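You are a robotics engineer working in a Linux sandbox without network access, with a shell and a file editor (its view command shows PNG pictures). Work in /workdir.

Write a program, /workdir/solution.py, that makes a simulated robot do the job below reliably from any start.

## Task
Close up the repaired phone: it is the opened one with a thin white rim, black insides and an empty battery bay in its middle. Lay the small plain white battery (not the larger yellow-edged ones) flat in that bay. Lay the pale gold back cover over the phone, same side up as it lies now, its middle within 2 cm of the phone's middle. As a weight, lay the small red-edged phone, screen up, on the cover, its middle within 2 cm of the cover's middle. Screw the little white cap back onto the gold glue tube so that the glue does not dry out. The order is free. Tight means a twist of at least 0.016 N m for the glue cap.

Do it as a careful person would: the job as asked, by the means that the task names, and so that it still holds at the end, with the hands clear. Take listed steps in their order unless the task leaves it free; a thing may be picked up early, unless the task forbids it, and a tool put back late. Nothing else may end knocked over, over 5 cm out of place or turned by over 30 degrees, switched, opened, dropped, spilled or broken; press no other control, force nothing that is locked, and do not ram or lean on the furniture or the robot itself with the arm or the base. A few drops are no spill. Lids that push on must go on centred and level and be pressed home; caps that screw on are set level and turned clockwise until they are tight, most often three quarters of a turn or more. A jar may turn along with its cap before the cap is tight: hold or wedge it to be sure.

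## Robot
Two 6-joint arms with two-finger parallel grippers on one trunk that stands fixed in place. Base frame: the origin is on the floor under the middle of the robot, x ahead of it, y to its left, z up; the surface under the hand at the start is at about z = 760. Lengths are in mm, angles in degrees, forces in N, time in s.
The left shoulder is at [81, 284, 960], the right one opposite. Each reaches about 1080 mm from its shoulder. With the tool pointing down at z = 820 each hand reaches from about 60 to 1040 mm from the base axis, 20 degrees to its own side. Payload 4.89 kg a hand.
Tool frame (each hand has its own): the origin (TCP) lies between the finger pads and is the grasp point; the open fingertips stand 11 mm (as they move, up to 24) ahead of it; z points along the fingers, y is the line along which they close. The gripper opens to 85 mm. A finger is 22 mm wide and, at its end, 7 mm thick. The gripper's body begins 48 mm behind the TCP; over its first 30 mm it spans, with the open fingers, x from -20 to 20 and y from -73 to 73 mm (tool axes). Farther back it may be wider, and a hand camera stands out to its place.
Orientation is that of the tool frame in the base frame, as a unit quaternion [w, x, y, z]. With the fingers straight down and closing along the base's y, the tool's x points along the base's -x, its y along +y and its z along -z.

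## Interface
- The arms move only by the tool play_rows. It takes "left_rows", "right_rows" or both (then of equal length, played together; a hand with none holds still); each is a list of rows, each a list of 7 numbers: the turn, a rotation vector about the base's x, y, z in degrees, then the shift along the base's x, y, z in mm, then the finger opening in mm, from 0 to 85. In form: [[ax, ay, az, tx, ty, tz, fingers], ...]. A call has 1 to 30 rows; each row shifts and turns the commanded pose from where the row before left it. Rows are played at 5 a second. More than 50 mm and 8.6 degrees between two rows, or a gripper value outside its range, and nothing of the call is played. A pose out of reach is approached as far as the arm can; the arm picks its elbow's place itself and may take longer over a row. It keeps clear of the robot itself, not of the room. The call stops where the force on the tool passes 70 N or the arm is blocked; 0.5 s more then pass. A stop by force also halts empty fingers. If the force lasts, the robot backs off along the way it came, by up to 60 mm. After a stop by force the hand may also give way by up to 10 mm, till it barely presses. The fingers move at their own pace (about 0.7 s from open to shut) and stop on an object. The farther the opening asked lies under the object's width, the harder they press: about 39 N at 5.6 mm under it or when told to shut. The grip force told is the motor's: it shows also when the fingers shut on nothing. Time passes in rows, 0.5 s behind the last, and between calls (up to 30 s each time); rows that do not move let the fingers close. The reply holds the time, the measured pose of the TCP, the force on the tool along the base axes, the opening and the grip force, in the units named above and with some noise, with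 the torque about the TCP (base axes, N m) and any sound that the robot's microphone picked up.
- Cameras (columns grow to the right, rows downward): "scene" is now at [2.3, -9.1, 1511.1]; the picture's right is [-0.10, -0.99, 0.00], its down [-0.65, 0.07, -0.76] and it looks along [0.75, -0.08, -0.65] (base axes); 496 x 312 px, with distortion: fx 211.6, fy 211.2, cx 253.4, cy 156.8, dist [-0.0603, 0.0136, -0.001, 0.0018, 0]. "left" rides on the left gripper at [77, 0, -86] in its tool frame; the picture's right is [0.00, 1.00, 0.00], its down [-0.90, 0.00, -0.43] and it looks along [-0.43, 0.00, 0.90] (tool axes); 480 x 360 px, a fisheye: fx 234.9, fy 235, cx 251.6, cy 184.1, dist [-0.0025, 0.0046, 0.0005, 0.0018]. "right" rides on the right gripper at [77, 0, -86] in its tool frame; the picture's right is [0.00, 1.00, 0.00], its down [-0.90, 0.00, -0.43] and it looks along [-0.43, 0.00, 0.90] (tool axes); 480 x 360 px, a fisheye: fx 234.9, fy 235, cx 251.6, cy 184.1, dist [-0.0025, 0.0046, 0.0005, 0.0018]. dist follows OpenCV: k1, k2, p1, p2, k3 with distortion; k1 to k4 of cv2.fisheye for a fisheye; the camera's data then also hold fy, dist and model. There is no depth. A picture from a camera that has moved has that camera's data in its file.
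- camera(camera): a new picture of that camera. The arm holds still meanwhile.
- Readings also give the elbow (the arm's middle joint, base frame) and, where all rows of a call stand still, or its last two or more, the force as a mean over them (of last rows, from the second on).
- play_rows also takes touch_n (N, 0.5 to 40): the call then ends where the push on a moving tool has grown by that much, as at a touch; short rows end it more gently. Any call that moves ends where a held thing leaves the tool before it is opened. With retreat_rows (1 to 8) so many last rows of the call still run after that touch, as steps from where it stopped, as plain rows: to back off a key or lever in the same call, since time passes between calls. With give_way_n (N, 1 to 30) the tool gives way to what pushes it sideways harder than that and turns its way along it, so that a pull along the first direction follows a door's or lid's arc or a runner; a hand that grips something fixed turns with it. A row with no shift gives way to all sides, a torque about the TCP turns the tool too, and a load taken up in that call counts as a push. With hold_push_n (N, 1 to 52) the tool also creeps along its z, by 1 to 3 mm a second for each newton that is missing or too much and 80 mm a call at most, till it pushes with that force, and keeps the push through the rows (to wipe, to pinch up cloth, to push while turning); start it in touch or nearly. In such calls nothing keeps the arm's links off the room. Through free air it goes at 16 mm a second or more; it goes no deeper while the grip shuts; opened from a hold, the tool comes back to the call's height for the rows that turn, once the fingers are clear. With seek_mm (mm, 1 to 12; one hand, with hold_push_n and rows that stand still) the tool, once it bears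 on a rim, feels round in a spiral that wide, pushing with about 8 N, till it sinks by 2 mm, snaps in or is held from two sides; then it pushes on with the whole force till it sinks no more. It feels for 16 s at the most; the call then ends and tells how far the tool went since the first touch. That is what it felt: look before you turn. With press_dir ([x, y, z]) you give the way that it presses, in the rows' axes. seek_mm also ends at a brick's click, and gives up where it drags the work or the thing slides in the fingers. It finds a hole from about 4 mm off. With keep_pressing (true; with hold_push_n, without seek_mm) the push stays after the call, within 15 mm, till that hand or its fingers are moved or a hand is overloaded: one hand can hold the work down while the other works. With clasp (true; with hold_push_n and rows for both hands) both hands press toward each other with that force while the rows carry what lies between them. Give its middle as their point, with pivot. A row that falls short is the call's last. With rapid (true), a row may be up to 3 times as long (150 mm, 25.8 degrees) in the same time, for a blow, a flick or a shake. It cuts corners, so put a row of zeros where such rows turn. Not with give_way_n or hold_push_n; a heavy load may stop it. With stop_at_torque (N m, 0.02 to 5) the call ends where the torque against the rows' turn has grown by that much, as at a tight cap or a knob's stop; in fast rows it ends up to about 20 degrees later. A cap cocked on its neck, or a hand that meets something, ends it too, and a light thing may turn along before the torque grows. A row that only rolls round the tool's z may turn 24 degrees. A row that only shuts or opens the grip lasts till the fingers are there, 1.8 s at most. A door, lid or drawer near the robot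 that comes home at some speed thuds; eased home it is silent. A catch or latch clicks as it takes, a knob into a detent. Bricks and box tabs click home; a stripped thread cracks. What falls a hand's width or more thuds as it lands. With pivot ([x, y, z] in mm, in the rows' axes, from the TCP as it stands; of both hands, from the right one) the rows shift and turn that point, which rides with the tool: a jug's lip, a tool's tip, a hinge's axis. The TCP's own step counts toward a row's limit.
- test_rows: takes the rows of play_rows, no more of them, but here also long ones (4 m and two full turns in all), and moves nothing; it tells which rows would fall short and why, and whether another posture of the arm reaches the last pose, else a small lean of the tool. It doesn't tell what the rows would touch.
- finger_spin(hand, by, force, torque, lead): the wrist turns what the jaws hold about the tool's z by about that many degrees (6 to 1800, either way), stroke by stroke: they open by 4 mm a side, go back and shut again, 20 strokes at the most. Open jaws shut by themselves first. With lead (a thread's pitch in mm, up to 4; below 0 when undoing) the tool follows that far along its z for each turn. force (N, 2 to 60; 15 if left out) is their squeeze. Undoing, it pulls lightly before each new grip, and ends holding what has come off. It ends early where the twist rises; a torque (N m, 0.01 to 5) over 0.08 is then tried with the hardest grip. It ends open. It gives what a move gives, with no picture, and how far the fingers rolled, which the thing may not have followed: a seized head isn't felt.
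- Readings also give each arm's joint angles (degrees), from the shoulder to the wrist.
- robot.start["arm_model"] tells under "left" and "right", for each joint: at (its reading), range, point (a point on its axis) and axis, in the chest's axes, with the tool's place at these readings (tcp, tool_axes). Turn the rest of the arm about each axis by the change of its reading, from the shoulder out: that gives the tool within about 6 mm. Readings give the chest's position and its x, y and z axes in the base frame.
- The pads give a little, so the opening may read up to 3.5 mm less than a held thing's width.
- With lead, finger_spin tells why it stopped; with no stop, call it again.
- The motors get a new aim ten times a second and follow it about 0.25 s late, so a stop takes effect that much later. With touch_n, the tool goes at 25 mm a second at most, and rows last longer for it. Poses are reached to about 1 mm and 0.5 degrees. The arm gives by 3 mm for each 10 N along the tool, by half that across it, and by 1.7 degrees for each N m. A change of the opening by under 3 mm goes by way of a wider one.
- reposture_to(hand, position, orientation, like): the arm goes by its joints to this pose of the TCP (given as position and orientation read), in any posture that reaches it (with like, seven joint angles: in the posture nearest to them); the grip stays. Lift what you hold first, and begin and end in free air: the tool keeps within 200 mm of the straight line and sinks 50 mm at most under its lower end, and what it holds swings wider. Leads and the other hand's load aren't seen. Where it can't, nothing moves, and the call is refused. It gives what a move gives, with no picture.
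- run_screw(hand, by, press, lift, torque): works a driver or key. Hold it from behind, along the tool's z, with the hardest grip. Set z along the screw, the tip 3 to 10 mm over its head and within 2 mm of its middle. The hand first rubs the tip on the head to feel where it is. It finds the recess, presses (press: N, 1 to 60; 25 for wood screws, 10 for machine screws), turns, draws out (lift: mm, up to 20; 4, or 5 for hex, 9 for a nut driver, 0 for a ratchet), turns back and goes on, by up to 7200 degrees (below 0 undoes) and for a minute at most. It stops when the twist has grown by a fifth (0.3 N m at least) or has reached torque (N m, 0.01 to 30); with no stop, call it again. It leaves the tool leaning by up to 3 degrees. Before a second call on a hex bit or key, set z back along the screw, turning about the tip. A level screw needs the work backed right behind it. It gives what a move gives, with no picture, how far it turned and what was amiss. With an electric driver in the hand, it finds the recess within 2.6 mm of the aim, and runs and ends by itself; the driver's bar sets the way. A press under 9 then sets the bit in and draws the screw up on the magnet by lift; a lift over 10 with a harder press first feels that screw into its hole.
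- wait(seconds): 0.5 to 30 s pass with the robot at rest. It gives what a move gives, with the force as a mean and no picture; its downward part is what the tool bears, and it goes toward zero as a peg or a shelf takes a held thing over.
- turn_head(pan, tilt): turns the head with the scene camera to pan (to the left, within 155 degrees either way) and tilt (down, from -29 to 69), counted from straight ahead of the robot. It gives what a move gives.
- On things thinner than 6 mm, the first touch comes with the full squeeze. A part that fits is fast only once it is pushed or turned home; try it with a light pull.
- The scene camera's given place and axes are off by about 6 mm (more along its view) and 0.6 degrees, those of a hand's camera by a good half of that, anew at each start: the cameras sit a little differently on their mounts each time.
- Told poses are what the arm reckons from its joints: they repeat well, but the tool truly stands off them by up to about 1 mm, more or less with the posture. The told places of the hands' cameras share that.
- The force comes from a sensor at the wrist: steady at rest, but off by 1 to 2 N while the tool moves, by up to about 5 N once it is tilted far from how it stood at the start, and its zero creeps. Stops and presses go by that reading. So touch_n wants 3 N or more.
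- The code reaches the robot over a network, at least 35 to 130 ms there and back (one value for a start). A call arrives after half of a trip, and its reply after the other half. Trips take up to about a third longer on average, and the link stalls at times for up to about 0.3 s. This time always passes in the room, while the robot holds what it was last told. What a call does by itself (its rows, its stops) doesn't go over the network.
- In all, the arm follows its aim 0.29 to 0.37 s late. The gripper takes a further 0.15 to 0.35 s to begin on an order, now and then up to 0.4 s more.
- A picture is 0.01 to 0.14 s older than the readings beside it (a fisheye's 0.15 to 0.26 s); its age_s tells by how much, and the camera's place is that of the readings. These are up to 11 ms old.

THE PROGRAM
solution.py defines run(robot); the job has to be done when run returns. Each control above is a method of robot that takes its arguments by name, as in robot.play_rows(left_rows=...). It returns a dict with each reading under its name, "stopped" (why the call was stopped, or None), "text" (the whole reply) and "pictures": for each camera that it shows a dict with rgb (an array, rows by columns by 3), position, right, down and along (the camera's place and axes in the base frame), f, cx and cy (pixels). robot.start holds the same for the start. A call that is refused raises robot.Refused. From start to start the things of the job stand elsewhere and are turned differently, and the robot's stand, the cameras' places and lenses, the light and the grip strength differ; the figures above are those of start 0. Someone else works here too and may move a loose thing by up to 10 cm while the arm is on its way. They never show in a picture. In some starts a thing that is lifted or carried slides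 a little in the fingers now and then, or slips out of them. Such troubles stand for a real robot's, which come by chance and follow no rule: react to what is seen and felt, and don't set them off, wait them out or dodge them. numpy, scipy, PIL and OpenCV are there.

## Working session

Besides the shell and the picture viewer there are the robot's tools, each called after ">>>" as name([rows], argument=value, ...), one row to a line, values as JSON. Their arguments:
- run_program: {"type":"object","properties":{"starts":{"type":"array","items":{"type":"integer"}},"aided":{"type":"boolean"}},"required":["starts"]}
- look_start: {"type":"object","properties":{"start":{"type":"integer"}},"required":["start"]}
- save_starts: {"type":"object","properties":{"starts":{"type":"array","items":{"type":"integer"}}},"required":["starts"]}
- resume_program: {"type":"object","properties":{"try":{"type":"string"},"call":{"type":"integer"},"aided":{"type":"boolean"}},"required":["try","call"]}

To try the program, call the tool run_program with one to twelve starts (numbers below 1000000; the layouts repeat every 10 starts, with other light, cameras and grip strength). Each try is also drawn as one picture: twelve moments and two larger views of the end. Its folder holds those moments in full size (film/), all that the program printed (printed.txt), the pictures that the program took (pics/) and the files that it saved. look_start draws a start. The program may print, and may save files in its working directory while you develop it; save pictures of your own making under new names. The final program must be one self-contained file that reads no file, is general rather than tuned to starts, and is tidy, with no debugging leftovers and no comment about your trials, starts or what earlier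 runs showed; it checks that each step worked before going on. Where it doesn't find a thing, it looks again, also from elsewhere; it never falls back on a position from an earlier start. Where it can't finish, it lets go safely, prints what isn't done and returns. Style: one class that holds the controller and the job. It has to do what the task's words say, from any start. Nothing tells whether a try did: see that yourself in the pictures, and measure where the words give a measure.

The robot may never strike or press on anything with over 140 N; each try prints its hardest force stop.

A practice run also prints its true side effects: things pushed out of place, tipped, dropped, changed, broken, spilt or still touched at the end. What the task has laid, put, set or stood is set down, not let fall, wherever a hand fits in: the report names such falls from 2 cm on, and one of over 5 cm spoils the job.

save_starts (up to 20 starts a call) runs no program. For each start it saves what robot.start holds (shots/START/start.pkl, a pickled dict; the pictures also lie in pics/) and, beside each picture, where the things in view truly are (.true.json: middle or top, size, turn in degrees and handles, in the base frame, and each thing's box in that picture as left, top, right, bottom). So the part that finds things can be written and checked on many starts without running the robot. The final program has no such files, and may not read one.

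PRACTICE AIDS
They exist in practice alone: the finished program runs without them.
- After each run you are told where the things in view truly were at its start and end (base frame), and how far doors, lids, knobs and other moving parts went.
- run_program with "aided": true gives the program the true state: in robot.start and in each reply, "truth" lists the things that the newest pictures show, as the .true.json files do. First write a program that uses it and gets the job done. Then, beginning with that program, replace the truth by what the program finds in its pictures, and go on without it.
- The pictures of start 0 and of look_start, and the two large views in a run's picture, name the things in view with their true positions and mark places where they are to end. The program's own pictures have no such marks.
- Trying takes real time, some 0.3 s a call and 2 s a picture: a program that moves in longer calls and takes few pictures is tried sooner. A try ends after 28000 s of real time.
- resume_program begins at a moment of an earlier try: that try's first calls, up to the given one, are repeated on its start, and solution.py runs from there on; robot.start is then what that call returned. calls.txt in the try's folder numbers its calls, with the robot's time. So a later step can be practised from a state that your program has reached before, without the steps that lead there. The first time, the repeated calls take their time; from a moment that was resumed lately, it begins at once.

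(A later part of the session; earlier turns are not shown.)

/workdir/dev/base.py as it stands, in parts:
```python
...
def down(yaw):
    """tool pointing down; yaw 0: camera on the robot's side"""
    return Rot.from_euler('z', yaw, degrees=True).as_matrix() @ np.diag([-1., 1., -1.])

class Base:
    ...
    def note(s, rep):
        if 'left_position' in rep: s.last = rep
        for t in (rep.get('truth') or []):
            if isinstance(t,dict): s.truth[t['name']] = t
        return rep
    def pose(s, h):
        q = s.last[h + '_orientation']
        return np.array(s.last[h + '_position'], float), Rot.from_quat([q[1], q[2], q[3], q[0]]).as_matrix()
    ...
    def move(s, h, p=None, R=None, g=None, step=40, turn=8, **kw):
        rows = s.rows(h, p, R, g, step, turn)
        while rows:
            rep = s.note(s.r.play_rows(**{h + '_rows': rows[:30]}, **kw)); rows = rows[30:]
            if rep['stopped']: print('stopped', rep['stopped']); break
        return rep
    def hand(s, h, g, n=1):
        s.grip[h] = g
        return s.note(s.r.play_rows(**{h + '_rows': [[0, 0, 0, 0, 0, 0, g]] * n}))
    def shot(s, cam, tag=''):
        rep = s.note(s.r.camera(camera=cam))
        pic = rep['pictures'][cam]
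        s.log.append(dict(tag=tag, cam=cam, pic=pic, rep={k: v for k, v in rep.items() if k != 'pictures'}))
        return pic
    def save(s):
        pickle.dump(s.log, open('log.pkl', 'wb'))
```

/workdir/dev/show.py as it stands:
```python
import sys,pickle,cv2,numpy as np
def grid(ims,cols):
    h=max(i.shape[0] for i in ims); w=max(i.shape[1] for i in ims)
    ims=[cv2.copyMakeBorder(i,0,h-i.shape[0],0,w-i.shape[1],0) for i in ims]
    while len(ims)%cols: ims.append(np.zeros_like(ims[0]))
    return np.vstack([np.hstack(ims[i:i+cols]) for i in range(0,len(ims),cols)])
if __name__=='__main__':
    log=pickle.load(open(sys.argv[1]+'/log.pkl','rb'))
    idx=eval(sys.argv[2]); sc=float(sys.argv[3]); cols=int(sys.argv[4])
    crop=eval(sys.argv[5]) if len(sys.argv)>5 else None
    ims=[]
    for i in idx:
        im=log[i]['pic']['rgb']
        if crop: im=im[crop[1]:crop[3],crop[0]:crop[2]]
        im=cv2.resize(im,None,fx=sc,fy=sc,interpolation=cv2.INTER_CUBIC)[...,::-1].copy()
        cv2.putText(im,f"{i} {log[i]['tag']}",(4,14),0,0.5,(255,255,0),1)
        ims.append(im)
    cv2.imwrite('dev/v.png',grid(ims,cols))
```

>>> run_program(starts=[0], aided=true)

```text
start 0: the program ran to its end; ended at 67 s after 55 calls; force stops 0; side effects: none; picture: runs/005_start0/film.png
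truly, at the start (base frame, mm): spare battery middle [585.0, 361.0, 762.0], turned 72.0 degrees; battery bay top [855.0, 226.0, 776.0], turned -90.0 degrees; back cover middle [721.0, 244.0, 763.0], turned -90.0 degrees; opened phone middle [874.0, 227.0, 776.0], turned -90.0 degrees; phone middle [545.0, -22.0, 765.0], turned -90.0 degrees; glue tube middle [719.0, -3.0, 769.0], turned -45.0 degrees; glue cap middle [720.0, -130.0, 771.0], turned -90.0 degrees; screwdriver middle [849.0, 325.0, 775.0], turned -155.0 degrees; speaker module middle [811.0, 227.0, 778.0], turned -90.0 degrees; board cover middle [918.0, 227.0, 778.0], turned -90.0 degrees; backless phone middle [978.0, 401.0, 783.0], turned -87.0 degrees; long phone frame middle [977.0, 399.0, 775.0], turned -85.0 degrees; nylon spudger middle [979.0, 356.0, 774.0], turned -87.0 degrees; screw dish middle [715.0, -475.0, 767.0], turned -90.0 degrees; pry stick middle [989.0, 332.0, 773.0], turned -94.0 degrees; pry lever middle [993.0, 318.0, 774.0], turned -97.0 degrees
truly, at the end (base frame, mm): battery bay top [855.0, 226.0, 776.0], turned -90.0 degrees; back cover middle [874.0, 226.0, 783.0], turned -90.0 degrees; opened phone middle [874.0, 227.0, 776.0], turned -90.0 degrees; phone middle [874.0, 225.0, 786.0], turned -90.0 degrees; glue tube middle [719.0, -3.0, 769.0], turned -45.0 degrees; speaker module middle [811.0, 227.0, 778.0], turned -90.0 degrees; nylon spudger middle [980.0, 259.0, 774.0], turned -126.0 degrees; case opener middle [986.0, 243.0, 776.0], turned -127.0 degrees; tweezer leg middle [889.0, 117.0, 776.0], turned to -0.0 degrees (shut 0.0, open 3.0); tweezers middle [898.0, 118.0, 772.0], turned -106.0 degrees; screwdriver middle [849.0, 325.0, 775.0], turned -155.0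 degrees; pry lever middle [993.0, 318.0, 774.0], turned -97.0 degrees; pointed spudger middle [930.0, 97.0, 775.0], turned -81.0 degrees; SIM tray middle [1022.0, 268.0, 773.0], turned -43.0 degrees; pry stick middle [989.0, 332.0, 773.0], turned -94.0 degrees; dust brush middle [952.0, 88.0, 775.0], turned -82.0 degrees
truly, parts that move: temperature dial turns from 0 (shut) to 120 (open) degrees: 0 at the start, 0 to 0 on the way, 0 at the end; tweezer leg turns from 0 (shut) to 3 (open) degrees: -0 at the start, -0 to -0 on the way, -0 at the end; swivel cap turns from 0 (shut) to 360 (open) degrees: 0 at the start, 0 to 0 on the way, 0 at the end; warming plate switch turns from -12 (shut) to 12 (open) degrees: -12 at the start, -12 to -12 on the way, -12 at the end
left hand): the force on the tool changed by as much as was asked; the commanded pose now lies on the row's line, as far along as the tool got
  tips at 780.4465992893545
    back cover [874.0, 227.0, 783.0] -90.0 0 [780.0, 786.0]
open 43.2 [874.7, 227.2, 795.7] [-0.1, -0.1, 0.0] [0.03, -0.01, 0.0] 80.8 0.0 None
    back cover [874.0, 226.0, 783.0] -90.0 0 [780.0, 786.0]
    back cover [874.0, 226.0, 783.0] -90.0 0 [780.0, 786.0]
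    phone [545.0, -22.0, 765.0] -90.0 0 [760.0, 770.0]
stopped stopped in row 8 (left hand): the force on the tool changed by as much as was asked; the commanded pose now lies on the row's line, as far along as the tool got
touch 50.9 [541.0, -22.1, 773.0] [-0.2, -0.3, 1.1] [0.05, 0.0, 0.01] 78.0 0.5 stopped in row 8 (left hand): the force on the tool changed by as much as was asked; the commanded pose now lies on the row's line, as far along as the tool got
pre 51.8 [540.9, -21.7, 782.4] [-0.2, -0.2, -0.4] [0.04, -0.02, 0.01] 78.0 0.0 None
shut 54.0 [541.0, -21.7, 782.5] [0.0, 0.1, 2.0] [0.01, -0.06, 0.0] 61.9 38.3 None
    phone [545.0, -22.0, 765.0] -90.0 0 [760.0, 770.0]
up 55.4 [542.2, -21.6, 822.6] [-0.1, 0.2, -1.7] [-0.02, 0.0, 0.0] 61.9 37.9 None
    phone [546.0, -22.0, 805.0] -90.0 0 [799.0, 811.0]
    phone [873.0, 225.0, 804.0] -90.0 0 [799.0, 810.0]
over 60.6 [870.7, 225.8, 811.3] [-0.2, -0.1, -1.2] [0.03, -0.03, 0.02] 61.9 38.1 None
stopped stopped in row 11 (left hand): the force on the tool changed by as much as was asked; the commanded pose now lies on the row's line, as far along as the tool got
touch 63.4 [869.7, 225.9, 803.6] [0.0, 0.1, 0.8] [0.0, -0.05, 0.0] 61.9 38.1 stopped in row 11 (left hand): the force on the tool changed by as much as was asked; the commanded pose now lies on the row's line, as far along as the tool got
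  tips at 785.3750061005372
    phone [874.0, 225.0, 786.0] -90.0 0 [781.0, 792.0]
open 65.0 [869.7, 225.8, 803.6] [0.0, 0.2, 0.3] [-0.01, -0.01, 0.0] 70.3 0.1 None
    phone [874.0, 225.0, 786.0] -90.0 1 [781.0, 792.0]
    phone [874.0, 225.0, 786.0] -90.0 1 [781.0, 792.0]
{'name': 'spare battery', 'centre': [858.0, 226.0, 778.0], 'size': [58.0, 69.0, 4.0], 'yaw': -90.0, 'tilt': 0, 'foot_top_z': [775.0, 780.0]}
{'name': 'back cover', 'centre': [874.0, 226.0, 783.0], 'size': [73.0, 140.0, 6.0], 'yaw': -90.0, 'tilt': 1, 'foot_top_z': [779.0, 786.0]}
{'name': 'opened phone', 'centre': [874.0, 227.0, 776.0], 'size': [75.0, 148.0, 7.0], 'yaw': -90.0, 'tilt': 0, 'foot_top_z': [772.0, 779.0]}
```

```bash
cd /workdir; sed 's/stopped in row.*/STOP/' runs/005_start0/printed.txt | grep -v '^stopped' | head -28; python3 dev/show.py runs/005_start0 "[1,3,4,6,9,11,15,17,20]" 1 3
```

```text
    spare battery [585.0, 361.0, 762.0] 72.0 0 [760.0, 764.0]
touch 9.9 [587.7, 360.3, 774.7] [0.2, -0.2, 1.0] [0.02, 0.02, 0.01] 74.4 0.1 STOP
pre 10.8 [587.6, 360.3, 779.9] [0.0, -0.1, -0.5] [0.04, 0.0, 0.0] 74.4 0.2 None
shut 13.0 [587.4, 360.2, 780.0] [0.3, -0.2, 0.1] [0.04, 0.03, 0.0] 58.0 37.9 None
    spare battery [585.0, 361.0, 762.0] 72.0 0 [760.0, 764.0]
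up 14.4 [587.6, 360.4, 824.2] [0.1, 0.0, -1.1] [0.01, 0.03, 0.01] 58.0 38.0 None
    spare battery [585.0, 361.0, 806.0] 72.0 1 [804.0, 809.0]
    spare battery [858.0, 225.0, 806.0] -90.0 0 [804.0, 808.0]
over 20.6 [854.4, 226.4, 803.4] [0.0, 0.1, 0.2] [0.01, 0.01, 0.02] 58.0 38.1 None
touch 23.2 [854.4, 226.4, 797.6] [0.5, -0.2, 0.8] [0.07, 0.04, 0.0] 58.0 38.3 STOP
  tips at 778.4463807583788
    spare battery [858.0, 226.0, 780.0] -90.0 0 [778.0, 782.0]
open 24.6 [854.4, 226.4, 797.6] [0.4, -0.2, 0.3] [0.05, 0.04, 0.01] 66.0 0.0 None
    spare battery [858.0, 226.0, 778.0] -90.0 0 [775.0, 780.0]
    spare battery [858.0, 226.0, 778.0] -90.0 0 [775.0, 780.0]
    back cover [721.0, 244.0, 763.0] -90.0 0 [760.0, 766.0]
touch 30.9 [721.2, 243.9, 770.4] [0.0, 0.0, 1.2] [0.08, 0.0, 0.01] 85.2 0.5 STOP
pre 31.8 [720.8, 243.9, 775.4] [0.1, 0.1, -0.5] [0.0, 0.02, 0.0] 84.8 0.1 None
shut 33.8 [721.0, 243.9, 775.5] [0.0, -0.1, -0.2] [0.05, 0.04, -0.01] 72.8 38.3 None
    back cover [721.0, 243.0, 763.0] -90.0 0 [760.0, 766.0]
up 35.1 [721.1, 243.9, 820.0] [0.3, -0.4, -0.8] [0.06, 0.03, -0.01] 72.8 38.5 None
    back cover [721.0, 243.0, 807.0] -90.0 1 [804.0, 811.0]
    back cover [873.0, 227.0, 807.0] -90.0 1 [803.0, 811.0]
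over 38.6 [873.9, 226.3, 802.9] [0.2, -0.2, 0.1] [0.04, 0.02, 0.01] 72.8 37.7 None
touch 41.4 [874.7, 227.3, 795.6] [-0.3, 0.0, 1.0] [0.01, 0.04, -0.01] 72.8 38.8 STOP
  tips at 780.4465992893545
    back cover [874.0, 227.0, 783.0] -90.0 0 [780.0, 786.0]
open 43.2 [874.7, 227.2, 795.7] [-0.1, -0.1, 0.0] [0.03, -0.01, 0.0] 80.8 0.0 None
```

View /workdir/dev/v.png

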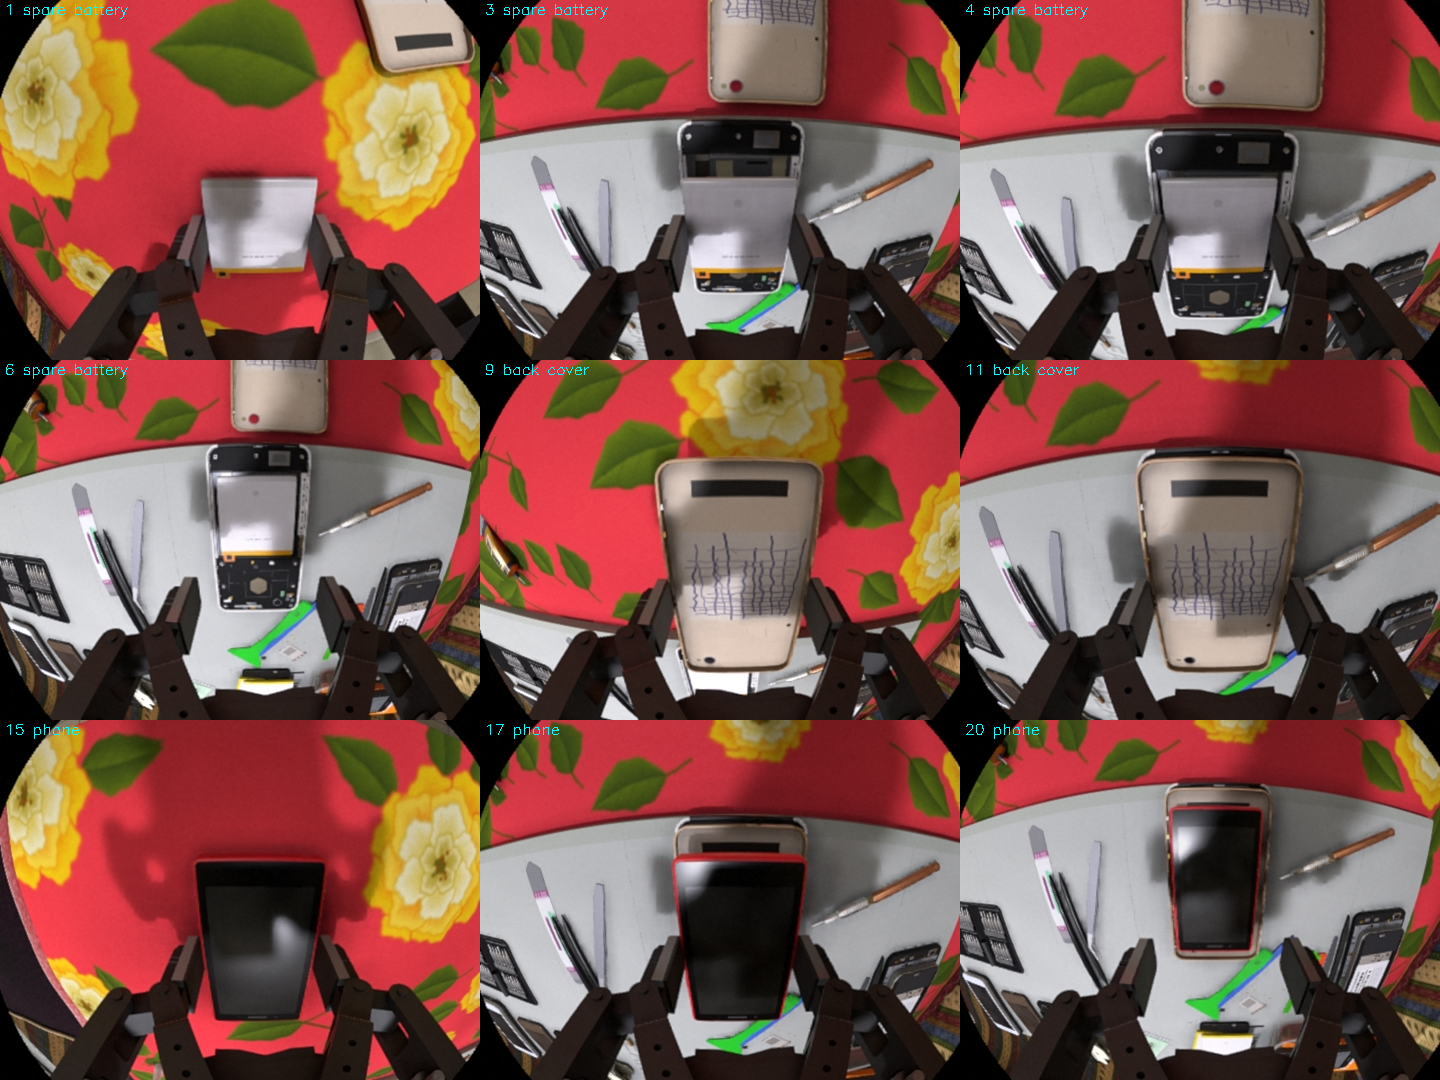

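```bash
cd /workdir
cat dev/base.py > solution.py; cat >> solution.py <<'E'

def tip(g): return 24 - 57 + np.sqrt(57**2 - (g/2 - 6)**2)

def run(robot):
    b = Base(robot); T = b.truth
    def c(n): return np.array(T[n].get('centre', T[n].get('top')), float)
    def st(tag, h):
        r=b.last; print(tag, r['t'], r[h+'_position'], r[h+'_force'], r[h+'_torque'], r[h+'_opening'], r[h+'_gripper_force'], (r['stopped'] or '')[:60])
    def look(h,n):
        b.shot(h, n); t=T[n]; print('   ', n, t['centre'], t['yaw'], t['tilt'], t['foot_top_z'])
    b.move('right', [560,-400,1020], down(0))
    h='left'; p=c('glue cap')
    b.move(h,[p[0],p[1],850],down(0),g=36); b.move(h,[p[0],p[1],760+7+24],down(0),step=15); b.move(h,[p[0],p[1],760+7+24],down(0)); look(h,'glue cap')
    b.hand(h,7); st('shut',h); look(h,'glue cap')
    b.move(h,[p[0],p[1],830],down(0),step=15); look(h,'glue cap')
    b.move(h,[520,200,900],down(0)); 
    h='right'; a=np.array([np.cos(np.pi/4),np.sin(np.pi/4),0]); p=c('glue tube')+12*a
    b.move(h,[p[0],p[1],860],down(-135),g=45); b.move(h,[p[0],p[1],760+2+24],down(-135),step=15);  b.move(h,[p[0],p[1],760+2+24],down(-135)); look(h,'glue tube')
    for g in (24,20,17): b.hand(h,g); st('shut',h)
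    look(h,'glue tube')
    b.move(h,[p[0],p[1],830],down(-135),step=15); st('up',h); look(h,'glue tube')
    b.move(h,[600,-130,840],down(-20)); 
    R=down(-20)@Rot.from_euler('y',90,degrees=True).as_matrix(); print(R)
    b.move(h,[580,-130,860],R,turn=6); st('upright',h); print(b.last['right_joint angles']); look(h,'glue tube')
    b.shot('scene','scene')
    b.move('left',[580,-130,960],down(-100)); st('above','left'); print(b.last['left_joint angles'])
    look('left','glue cap'); look('left','glue tube'); look('right','glue tube'); b.shot('scene','scene')
    b.save()
E
```

```text
(no output)
```

>>> run_program(starts=[0], aided=true)

```text
start 0: the program ran to its end; ended at 39 s after 29 calls; force stops 0; side effects: glue tube was pushed out of place; glue tube is still touched; glue tube/cap is still touched; picture: runs/006_start0/film.png
truly, at the start (base frame, mm): spare battery middle [585.0, 361.0, 762.0], turned 72.0 degrees; battery bay top [855.0, 226.0, 776.0], turned -90.0 degrees; back cover middle [721.0, 244.0, 763.0], turned -90.0 degrees; opened phone middle [874.0, 227.0, 776.0], turned -90.0 degrees; phone middle [545.0, -22.0, 765.0], turned -90.0 degrees; glue tube middle [719.0, -3.0, 769.0], turned -45.0 degrees; glue cap middle [720.0, -130.0, 771.0], turned -90.0 degrees; screwdriver middle [849.0, 325.0, 775.0], turned -155.0 degrees; speaker module middle [811.0, 227.0, 778.0], turned -90.0 degrees; board cover middle [918.0, 227.0, 778.0], turned -90.0 degrees; backless phone middle [978.0, 401.0, 783.0], turned -87.0 degrees; long phone frame middle [977.0, 399.0, 775.0], turned -85.0 degrees; nylon spudger middle [979.0, 356.0, 774.0], turned -87.0 degrees; screw dish middle [715.0, -475.0, 767.0],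 turned -90.0 degrees; pry stick middle [989.0, 332.0, 773.0], turned -94.0 degrees; pry lever middle [993.0, 318.0, 774.0], turned -97.0 degrees
truly, at the end (base frame, mm): spare battery middle [585.0, 361.0, 762.0], turned 72.0 degrees; battery bay top [855.0, 226.0, 776.0], turned -90.0 degrees; back cover middle [721.0, 244.0, 763.0], turned -90.0 degrees; opened phone middle [874.0, 227.0, 776.0], turned -90.0 degrees; phone middle [545.0, -22.0, 765.0], turned -90.0 degrees; glue tube middle [562.0, -124.0, 848.0], turned 70.0 degrees; glue cap middle [580.0, -132.0, 940.0], turned 171.0 degrees; star bit middle [912.0, -142.0, 776.0], turned -93.0 degrees; star bit middle [913.0, -119.0, 776.0], turned -93.0 degrees; flat bit middle [913.0, -127.0, 776.0], turned -93.0 degrees; cross bit middle [914.0, -134.0, 776.0], turned -93.0 degrees; cross bit middle [915.0, -112.0, 776.0], turned -93.0 degrees; flat bit middle [914.0, -104.0, 776.0], turned -93.0 degrees; star bit middle [918.0, -66.0, 776.0], turned -93.0 degrees; cross bit middle [918.0, -59.0, 776.0], turned -93.0 degrees; flat bit middle [920.0, -52.0, 776.0], turned -93.0 degrees
truly, parts that move: temperature dial turns from 0 (shut) to 120 (open) degrees: 0 at the start, 0 to 0 on the way, 0 at the end; wallet flap turns from 178 (shut) to 0 (open) degrees: 0 at the start, 0 to 0 on the way, 0 at the end; tweezer leg turns from 0 (shut) to 3 (open) degrees: -0 at the start, -0 to -0 on the way, -0 at the end; power key slides from 0 (shut) to 1 (open) mm: -0 at the start, -0 to -0 on the way, -0 at the end; warming plate switch turns from -12 (shut) to 12 (open) degrees: -12 at the start, -12 to -12 on the way, -12 at the end
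    glue cap [720.0, -130.0, 771.0] -90.0 0 [760.0, 781.0]
shut 9.2 [719.8, -129.6, 791.8] [0.2, 0.2, 0.1] [-0.01, 0.05, 0.0] 10.0 24.3 
    glue cap [720.0, -131.0, 771.0] -90.0 2 [760.0, 782.0]
    glue cap [720.0, -131.0, 809.0] -89.0 3 [798.0, 820.0]
    glue tube [719.0, -3.0, 769.0] -45.0 90 [760.0, 778.0]
shut 22.1 [727.5, 5.5, 786.0] [0.0, 0.5, -0.5] [-0.07, -0.01, 0.0] 24.0 0.0 
shut 24.5 [727.5, 5.5, 786.1] [0.2, 0.5, -0.4] [-0.08, 0.04, 0.0] 22.3 12.0 
shut 26.4 [727.5, 5.5, 786.1] [0.5, 0.6, -0.7] [-0.09, 0.07, -0.01] 22.3 23.2 
    glue tube [720.0, -4.0, 769.0] -45.0 90 [760.0, 778.0]
up 27.8 [727.6, 5.8, 829.8] [0.3, 0.5, -0.6] [-0.09, 0.06, 0.0] 22.3 23.4 
    glue tube [719.0, -4.0, 812.0] -45.0 91 [803.0, 822.0]
[[-2.08653677e-16  3.42020143e-01 -9.39692621e-01]
 [ 7.59437276e-17  9.39692621e-01  3.42020143e-01]
 [ 1.00000000e+00  0.00000000e+00 -2.22044605e-16]]
upright 35.3 [579.4, -129.7, 859.7] [-1.9, 1.4, -0.3] [0.04, -0.01, 0.1] 22.3 23.5 
[5.6, 70.3, 0.0, 41.4, 21.3, 64.4, -0.2]
    glue tube [562.0, -124.0, 848.0] 70.0 0 [802.0, 895.0]
above 38.8 [579.9, -130.5, 960.4] [-0.1, -0.1, -0.3] [0.01, -0.01, 0.0] 10.0 23.3 
[36.5, 38.4, 0.0, 65.0, 103.4, 90.1, -63.5]
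    glue cap [579.0, -132.0, 940.0] 171.0 3 [929.0, 951.0]
    glue tube [562.0, -124.0, 848.0] 70.0 0 [802.0, 895.0]
    glue tube [562.0, -124.0, 848.0] 70.0 0 [802.0, 895.0]
```

```bash
cd /workdir; python3 dev/show.py runs/006_start0 "[0,2,3,4,6,8,10]" 1 3; python3 - <<'E'
import cv2,glob
v=cv2.imread('/workdir/dev/v.png'); fs=sorted(glob.glob('/workdir/runs/006_start0/film/*')); print(fs)
f=cv2.imread(fs[-1]); print(f.shape)
v[720:,480:960]=cv2.resize(f,(480,360)); v[720:,960:]=cv2.resize(cv2.imread(fs[-2]),(480,360)); cv2.imwrite('/workdir/dev/v.png',v)
E
```

```text
['/workdir/runs/006_start0/film/00_0s.png', '/workdir/runs/006_start0/film/01_5s.png', '/workdir/runs/006_start0/film/02_5s.png', '/workdir/runs/006_start0/film/03_11s.png', '/workdir/runs/006_start0/film/04_18s.png', '/workdir/runs/006_start0/film/05_24s.png', '/workdir/runs/006_start0/film/06_24s.png', '/workdir/runs/006_start0/film/07_32s.png', '/workdir/runs/006_start0/film/08_36s.png', '/workdir/runs/006_start0/film/09_39s.png', '/workdir/runs/006_start0/film/10_39s.png', '/workdir/runs/006_start0/film/11_39s.png']
(400, 640, 3)
```

View /workdir/dev/v.png

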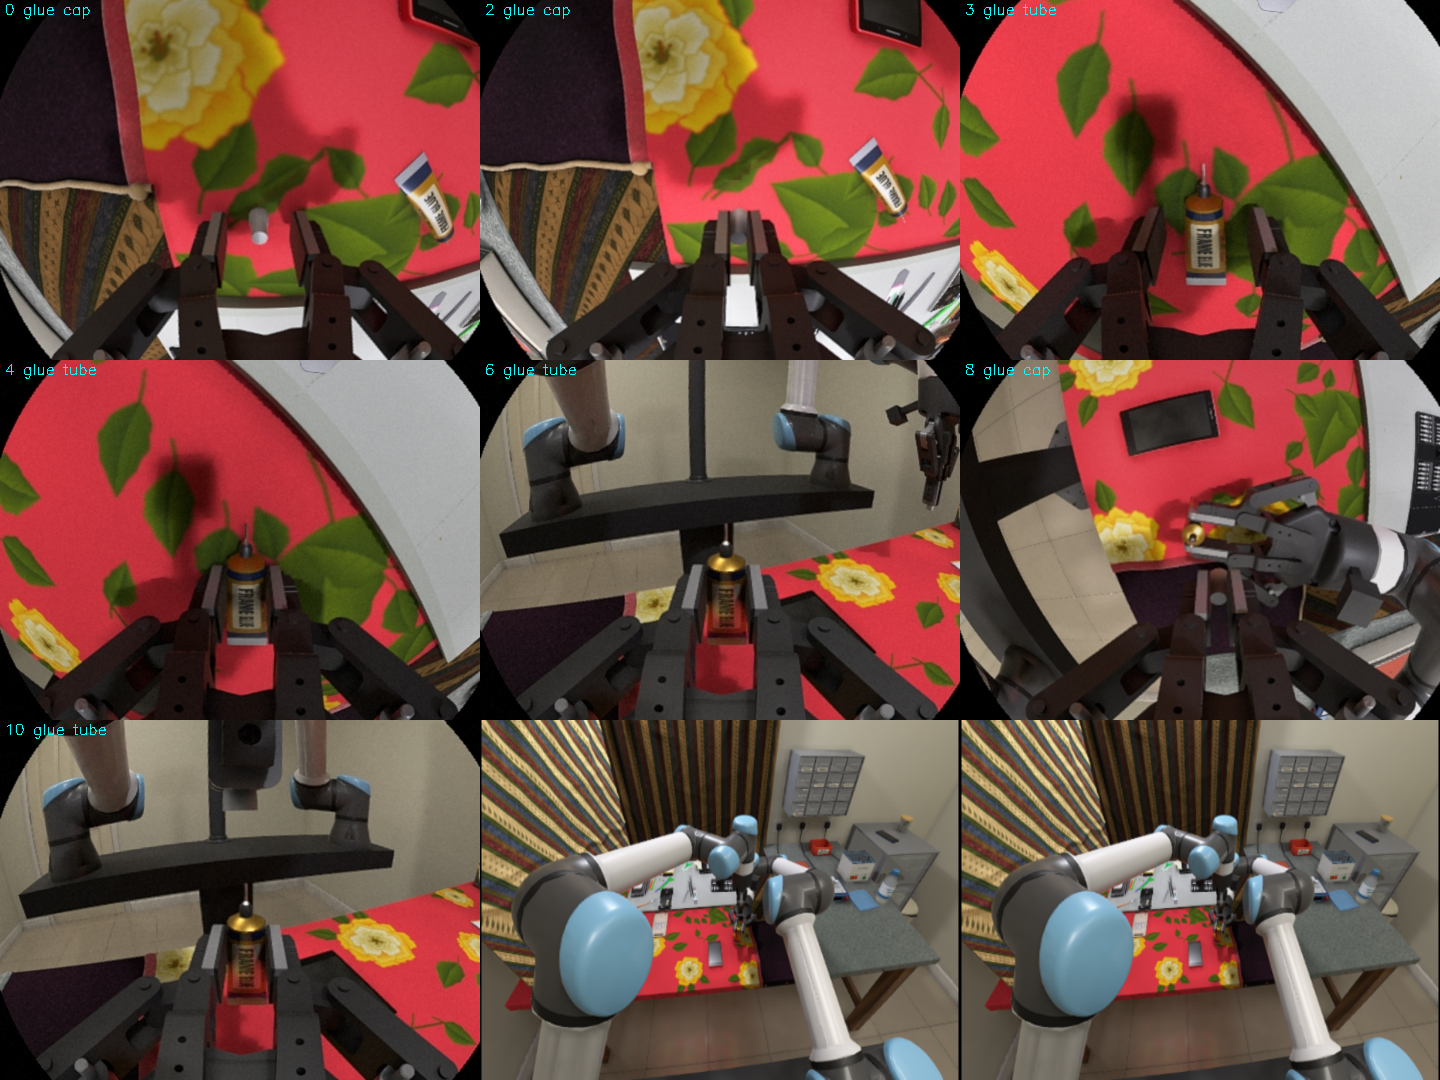

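```bash
cd /workdir; cat dev/base.py > solution.py; cat >> solution.py <<'E'

def run(robot):
    b = Base(robot); T = b.truth; b.grip={'left':7,'right':17}
    def c(n): return np.array(T[n].get('centre', T[n].get('top')), float)
    def st(tag, h='left'):
        r=b.last; print(tag, r['t'], r[h+'_position'], r[h+'_force'], r[h+'_torque'], r['right_torque'], r[h+'_opening'], r[h+'_gripper_force'], round(r['left_joint angles'][6]), (r['stopped'] or '')[:90], r.get('sound',''))
    def look(h):
        b.shot(h, '')
        for n in ('glue cap','glue tube'):
            t=T.get(n)
            if t: print('   ', n, t['centre'], t['yaw'], t['tilt'], t['foot_top_z'], end='')
        print()
    look('right')
    h='left'
    b.move(h,[562.5,-123.5,945],down(-100)); b.move(h,[562.5,-123.5,945],down(20)); b.move(h,[562.5,-123.5,945],down(120)); st('above'); look('right'); look('left')
    d=c('glue tube')-c('glue cap'); d[2]=-16
    b.move(h,b.pose(h)[0]+d,down(120),step=8); st('near'); look('right'); look('left')
    p=b.pose(h)[0]
    b.move(h,[p[0],p[1],900],down(120),step=1.5,touch_n=3); st('touch'); look('right')
    for i in range(10):
        rep=b.note(robot.play_rows(left_rows=[[0,0,-8,0,0,0,7]]*4, hold_push_n=3, stop_at_torque=0.04)); st('turn')
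        if i%2==0 or rep['stopped']: look('right')
        if rep['stopped']: print(rep['text']); break
    b.save()
E
```

```text
(no output)
```

>>> resume_program(try="006_start0", call=29, aided=true)

```text
start 0: the program ran to its end; ended at 69 s after 26 calls; force stops 0; side effects: glue tube was pushed out of place; glue tube is still touched; glue tube/cap is still touched; picture: runs/007_start0/film.png
truly, at the start (base frame, mm): spare battery middle [585.0, 361.0, 762.0], turned 72.0 degrees; battery bay top [855.0, 226.0, 776.0], turned -90.0 degrees; back cover middle [721.0, 244.0, 763.0], turned -90.0 degrees; opened phone middle [874.0, 227.0, 776.0], turned -90.0 degrees; phone middle [545.0, -22.0, 765.0], turned -90.0 degrees; glue tube middle [719.0, -3.0, 769.0], turned -45.0 degrees; glue cap middle [720.0, -130.0, 771.0], turned -90.0 degrees; screwdriver middle [849.0, 325.0, 775.0], turned -155.0 degrees; speaker module middle [811.0, 227.0, 778.0], turned -90.0 degrees; board cover middle [918.0, 227.0, 778.0], turned -90.0 degrees; backless phone middle [978.0, 401.0, 783.0], turned -87.0 degrees; long phone frame middle [977.0, 399.0, 775.0], turned -85.0 degrees; nylon spudger middle [979.0, 356.0, 774.0], turned -87.0 degrees; screw dish middle [715.0, -475.0, 767.0], turned -90.0 degrees; pry stick middle [989.0, 332.0, 773.0], turned -94.0 degrees; pry lever middle [993.0, 318.0, 774.0], turned -97.0 degrees
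truly, at the end (base frame, mm): spare battery middle [585.0, 361.0, 762.0], turned 72.0 degrees; battery bay top [855.0, 226.0, 776.0], turned -90.0 degrees; back cover middle [721.0, 244.0, 763.0], turned -90.0 degrees; opened phone middle [874.0, 227.0, 776.0], turned -90.0 degrees; phone middle [545.0, -22.0, 765.0], turned -90.0 degrees; glue tube middle [562.0, -124.0, 847.0], turned 70.0 degrees; glue cap middle [562.0, -124.0, 889.0], turned 70.0 degrees; star bit middle [912.0, -142.0, 776.0], turned -93.0 degrees; star bit middle [913.0, -119.0, 776.0], turned -93.0 degrees; flat bit middle [913.0, -127.0, 776.0], turned -93.0 degrees; cross bit middle [914.0, -134.0, 776.0], turned -93.0 degrees; cross bit middle [915.0, -112.0, 776.0], turned -93.0 degrees; flat bit middle [914.0, -104.0, 776.0], turned -93.0 degrees; star bit middle [918.0, -66.0, 776.0], turned -93.0 degrees; cross bit middle [918.0, -59.0, 776.0], turned -93.0 degrees; flat bit middle [920.0, -52.0, 776.0], turned -93.0 degrees
truly, parts that move: temperature dial turns from 0 (shut) to 120 (open) degrees: 0 at the start, 0 to 0 on the way, 0 at the end; wallet flap turns from 178 (shut) to 0 (open) degrees: 0 at the start, 0 to 0 on the way, 0 at the end; tweezer leg turns from 0 (shut) to 3 (open) degrees: -0 at the start, -0 to -0 on the way, -0 at the end; warming plate switch turns from -12 (shut) to 12 (open) degrees: -12 at the start, -12 to -12 on the way, -12 at the end
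ube [562.0, -124.0, 848.0] 70.0 0 [802.0, 895.0]
near 48.7 [562.7, -124.2, 928.7] [0.1, -0.3, 0.6] [0.05, 0.0, 0.0] [0.04, 0.01, 0.08] 10.0 23.4 157  
    glue cap [562.0, -124.0, 908.0] 31.0 2 [897.0, 919.0]    glue tube [562.0, -124.0, 848.0] 70.0 0 [802.0, 895.0]
    glue cap [562.0, -124.0, 908.0] 31.0 2 [898.0, 919.0]    glue tube [562.0, -124.0, 848.0] 70.0 0 [802.0, 895.0]
stopped stopped in row 15 (left hand): the force on the tool changed by as much as was asked; the commanded pose now lies on the row's line, as far along as the tool got
touch 52.5 [563.0, -124.4, 911.7] [0.3, 0.2, 0.8] [0.01, -0.02, 0.01] [0.02, 0.01, -0.01] 10.0 23.3 157 stopped in row 15 (left hand): the force on the tool changed by as much as was asked; the  
    glue cap [563.0, -124.0, 891.0] 30.0 1 [880.0, 902.0]    glue tube [562.0, -124.0, 848.0] 70.0 0 [801.0, 894.0]
turn 54.1 [562.7, -124.1, 910.7] [0.6, -0.1, 3.8] [0.04, 0.03, 0.01] [-0.02, -0.18, 0.02] 10.0 23.1 125  
    glue cap [562.0, -124.0, 890.0] -2.0 0 [879.0, 901.0]    glue tube [562.0, -124.0, 847.0] 70.0 0 [800.0, 894.0]
turn 55.8 [562.6, -124.1, 910.6] [0.5, 0.0, 3.1] [0.06, 0.02, 0.02] [0.02, -0.05, -0.05] 10.0 23.4 93  
turn 57.3 [562.6, -123.9, 910.6] [0.3, 0.6, 3.2] [0.02, 0.02, -0.01] [0.01, -0.08, 0.0] 10.0 23.0 60  
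    glue cap [562.0, -125.0, 890.0] -66.0 0 [879.0, 901.0]    glue tube [563.0, -124.0, 847.0] 70.0 0 [800.0, 894.0]
turn 58.9 [562.6, -123.8, 910.5] [-0.2, 0.5, 2.7] [0.08, 0.0, 0.0] [-0.01, -0.1, -0.07] 10.0 23.0 28  
turn 60.4 [562.7, -123.6, 910.3] [0.1, 0.5, 3.0] [0.02, 0.04, 0.01] [0.0, -0.06, -0.1] 10.0 23.9 -3  
    glue cap [562.0, -124.0, 890.0] -130.0 0 [879.0, 900.0]    glue tube [563.0, -124.0, 847.0] 70.0 0 [800.0, 894.0]
turn 62.0 [562.7, -123.5, 910.2] [-0.1, 0.7, 3.2] [0.06, -0.04, 0.0] [-0.04, -0.08, -0.04] 10.0 23.1 -35  
turn 63.5 [562.9, -123.6, 910.1] [-0.2, 0.0, 3.2] [0.07, -0.05, 0.0] [0.01, 0.04, -0.1] 10.0 23.2 -67  
    glue cap [562.0, -124.0, 889.0] 166.0 0 [879.0, 900.0]    glue tube [563.0, -124.0, 847.0] 70.0 0 [800.0, 894.0]
turn 65.1 [562.6, -123.5, 909.9] [1.3, 0.3, 3.2] [0.06, 0.01, 0.01] [-0.05, -0.1, -0.1] 10.0 23.0 -100  
turn 66.6 [562.8, -123.7, 910.2] [0.3, -0.4, 1.6] [0.01, 0.01, 0.01] [-0.05, -0.07, -0.13] 10.0 23.2 -131  
    glue cap [562.0, -124.0, 889.0] 102.0 0 [879.0, 900.0]    glue tube [562.0, -124.0, 847.0] 70.0 0 [801.0, 894.0]
turn 68.6 [562.8, -123.9, 909.7] [0.3, -0.4, 3.3] [0.0, -0.04, 0.01] [-0.04, -0.07, -0.13] 10.0 22.9 -163
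```

```bash
cd /workdir
tail -3 runs/007_start0/calls.txt; cat dev/base.py > solution.py; cat >> solution.py <<'E'

def run(robot):
    b = Base(robot); T = b.truth; b.grip={'left':7,'right':17}
    def st(tag, h='left'):
        r=b.last; print(tag, r['t'], r[h+'_position'], r[h+'_force'], r[h+'_torque'], r[h+'_opening'], r[h+'_gripper_force'], round(r['left_joint angles'][6]), (r['stopped'] or '')[:200], r.get('sound',''))
    def look(h):
        b.shot(h, '')
        for n in ('glue cap','glue tube'):
            t=T.get(n)
            if t: print('   ', n, t['centre'], t['yaw'], t['tilt'], t['foot_top_z'], end='')
        print()
    h='left'
    b.hand(h,20); look('right'); print(T['glue cap'])
    b.move(h,None,down(-90)); b.move(h,None,down(-30)); look('right')
    for i in range(3):
        rep=b.note(robot.finger_spin(hand=h, by=360, force=15, torque=0.03, lead=1.0)); st('spin'); print({k:v for k,v in rep.items() if not k.startswith(('left_','right_','chest','head','text','truth','pictures'))}); look('right')
    for i in range(3):
        rep=b.note(robot.wait(seconds=1)); print(rep['left_torque'])
    b.save()
E
```

```text
53 66.6 s play_rows
54 66.7 s camera
55 68.6 s play_rows
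```

>>> resume_program(try="007_start0", call=55, aided=true)

```text
start 0: the program ran to its end; ended at 132 s after 14 calls; force stops 0; side effects: glue tube was pushed out of place; glue tube is still touched; picture: runs/008_start0/film.png
truly, at the start (base frame, mm): spare battery middle [585.0, 361.0, 762.0], turned 72.0 degrees; battery bay top [855.0, 226.0, 776.0], turned -90.0 degrees; back cover middle [721.0, 244.0, 763.0], turned -90.0 degrees; opened phone middle [874.0, 227.0, 776.0], turned -90.0 degrees; phone middle [545.0, -22.0, 765.0], turned -90.0 degrees; glue tube middle [719.0, -3.0, 769.0], turned -45.0 degrees; glue cap middle [720.0, -130.0, 771.0], turned -90.0 degrees; screwdriver middle [849.0, 325.0, 775.0], turned -155.0 degrees; speaker module middle [811.0, 227.0, 778.0], turned -90.0 degrees; board cover middle [918.0, 227.0, 778.0], turned -90.0 degrees; backless phone middle [978.0, 401.0, 783.0], turned -87.0 degrees; long phone frame middle [977.0, 399.0, 775.0], turned -85.0 degrees; nylon spudger middle [979.0, 356.0, 774.0], turned -87.0 degrees; screw dish middle [715.0, -475.0, 767.0], turned -90.0 degrees; pry stick middle [989.0, 332.0, 773.0], turned -94.0 degrees; pry lever middle [993.0, 318.0, 774.0], turned -97.0 degrees
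truly, at the end (base frame, mm): spare battery middle [585.0, 361.0, 762.0], turned 72.0 degrees; battery bay top [855.0, 226.0, 776.0], turned -90.0 degrees; back cover middle [721.0, 244.0, 763.0], turned -90.0 degrees; opened phone middle [874.0, 227.0, 776.0], turned -90.0 degrees; phone middle [545.0, -22.0, 765.0], turned -90.0 degrees; glue tube middle [562.0, -124.0, 847.0], turned 70.0 degrees; glue cap middle [562.0, -124.0, 888.0], turned -149.0 degrees; star bit middle [912.0, -142.0, 776.0], turned -93.0 degrees; star bit middle [913.0, -119.0, 776.0], turned -93.0 degrees; flat bit middle [913.0, -127.0, 776.0], turned -93.0 degrees; cross bit middle [914.0, -134.0, 776.0], turned -93.0 degrees; cross bit middle [915.0, -112.0, 776.0], turned -93.0 degrees; flat bit middle [914.0, -104.0, 776.0], turned -93.0 degrees; star bit middle [918.0, -66.0, 776.0], turned -93.0 degrees; cross bit middle [918.0, -59.0, 776.0], turned -93.0 degrees; flat bit middle [920.0, -52.0, 776.0], turned -93.0 degrees
    glue cap [562.0, -124.0, 889.0] 70.0 0 [879.0, 900.0]    glue tube [562.0, -124.0, 848.0] 70.0 0 [801.0, 894.0]
{'name': 'glue cap', 'centre': [562.0, -124.0, 889.0], 'size': [12.0, 12.0, 21.0], 'yaw': 70.0, 'tilt': 0, 'foot_top_z': [879.0, 900.0]}
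    glue cap [562.0, -124.0, 889.0] 70.0 0 [879.0, 900.0]    glue tube [562.0, -124.0, 848.0] 70.0 0 [801.0, 894.0]
spin 102.3 [563.1, -123.8, 907.6] [-0.1, 0.2, 0.3] [-0.01, -0.01, 0.0] 16.1 0.0 17 the twist at the wrist rose to the torque asked for 
{'stopped': 'the twist at the wrist rose to the torque asked for', 't': 102.3, 'fingers rolled': 214.0, 'strokes': 4}
    glue cap [562.0, -124.0, 889.0] -145.0 1 [878.0, 899.0]    glue tube [562.0, -124.0, 848.0] 70.0 1 [801.0, 894.0]
spin 114.8 [563.0, -124.0, 907.5] [0.0, 0.2, 0.1] [-0.02, -0.01, 0.01] 16.8 0.0 8 the twist at the wrist rose to the torque asked for 
{'stopped': 'the twist at the wrist rose to the torque asked for', 't': 114.8, 'fingers rolled': 1.0, 'strokes': 2}
    glue cap [562.0, -124.0, 889.0] -146.0 1 [878.0, 899.0]    glue tube [562.0, -124.0, 848.0] 70.0 1 [801.0, 894.0]
spin 127.3 [562.8, -124.0, 907.4] [0.1, 0.1, 0.2] [0.0, 0.0, 0.01] 15.6 0.0 0 the twist at the wrist rose to the torque asked for 
{'stopped': 'the twist at the wrist rose to the torque asked for', 't': 127.3, 'fingers rolled': 1.0, 'strokes': 2}
    glue cap [562.0, -124.0, 888.0] -149.0 1 [878.0, 899.0]    glue tube [562.0, -124.0, 847.0] 70.0 1 [801.0, 894.0]
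[0.01, 0.0, 0.0]
[0.01, 0.05, 0.0]
[0.04, 0.02, -0.01]
```

```bash
cd /workdir; cat dev/base.py > solution.py; cat >> solution.py <<'E'

def run(robot):
    b = Base(robot); T = b.truth; b.grip={'left':16,'right':17}
    h='left'
    def tq():
        return np.mean([b.note(robot.wait(seconds=0.5))['left_torque'][2] for i in range(8)])
    print('zero',tq())
    b.hand(h,7); print('shut',tq(), b.last['left_gripper_force'])
    for i in range(14):
        rep=b.note(robot.play_rows(left_rows=[[0,0,-1.5 if i<6 else -4,0,0,0,7]]*2)); extra=[l for l in rep['text'].split('\n') if not l.startswith(('left','right','chest','head','t:'))]
        t=tq(); b.shot('right'); print(i, b.last['left_joint angles'][6], round(t,4), T['glue cap']['yaw'], T['glue cap']['tilt'], T['glue tube']['yaw'], extra)
E
```

```text
(no output)
```

>>> resume_program(try="008_start0", call=61, aided=true)

```text
start 0: the program ran to its end; ended at 260 s after 157 calls; force stops 0; side effects: glue tube was pushed out of place; glue tube is still touched; glue tube/cap is still touched; picture: runs/009_start0/film.png
truly, at the start (base frame, mm): spare battery middle [585.0, 361.0, 762.0], turned 72.0 degrees; battery bay top [855.0, 226.0, 776.0], turned -90.0 degrees; back cover middle [721.0, 244.0, 763.0], turned -90.0 degrees; opened phone middle [874.0, 227.0, 776.0], turned -90.0 degrees; phone middle [545.0, -22.0, 765.0], turned -90.0 degrees; glue tube middle [719.0, -3.0, 769.0], turned -45.0 degrees; glue cap middle [720.0, -130.0, 771.0], turned -90.0 degrees; screwdriver middle [849.0, 325.0, 775.0], turned -155.0 degrees; speaker module middle [811.0, 227.0, 778.0], turned -90.0 degrees; board cover middle [918.0, 227.0, 778.0], turned -90.0 degrees; backless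 phone middle [978.0, 401.0, 783.0], turned -87.0 degrees; long phone frame middle [977.0, 399.0, 775.0], turned -85.0 degrees; nylon spudger middle [979.0, 356.0, 774.0], turned -87.0 degrees; screw dish middle [715.0, -475.0, 767.0], turned -90.0 degrees; pry stick middle [989.0, 332.0, 773.0], turned -94.0 degrees; pry lever middle [993.0, 318.0, 774.0], turned -97.0 degrees
truly, at the end (base frame, mm): spare battery middle [585.0, 361.0, 762.0], turned 72.0 degrees; battery bay top [855.0, 226.0, 776.0], turned -90.0 degrees; back cover middle [721.0, 244.0, 763.0], turned -90.0 degrees; opened phone middle [874.0, 227.0, 776.0], turned -90.0 degrees; phone middle [545.0, -22.0, 765.0], turned -90.0 degrees; glue tube middle [563.0, -124.0, 847.0], turned 69.0 degrees; glue cap middle [563.0, -124.0, 888.0], turned -151.0 degrees; opening strip middle [880.0, 69.0, 772.0], turned -85.0 degrees; screw dish middle [715.0, -475.0, 767.0], turned -90.0 degrees; speaker module middle [811.0, 227.0, 778.0], turned -90.0 degrees
zero -0.0025
shut -0.011250000000000001 23.5
0 14.3 0.0162 -148.0 1 70.0 []
1 11.4 0.0312 -150.0 1 70.0 []
2 8.5 0.0262 -150.0 1 70.0 []
3 5.6 0.0238 -150.0 1 70.0 []
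4 2.6 0.045 -150.0 1 70.0 []
5 -0.5 0.045 -151.0 1 70.0 []
6 -8.5 0.1225 -151.0 1 70.0 []
7 -16.4 0.1038 -151.0 1 70.0 []
8 -24.6 0.0875 -151.0 1 70.0 []
9 -32.7 0.0325 -150.0 1 70.0 []
10 -40.5 -0.0038 -150.0 1 70.0 []
11 -48.5 0.0825 -151.0 1 70.0 []
12 -56.5 0.1125 -152.0 1 69.0 []
13 -64.4 0.0988 -151.0 0 69.0 []
```

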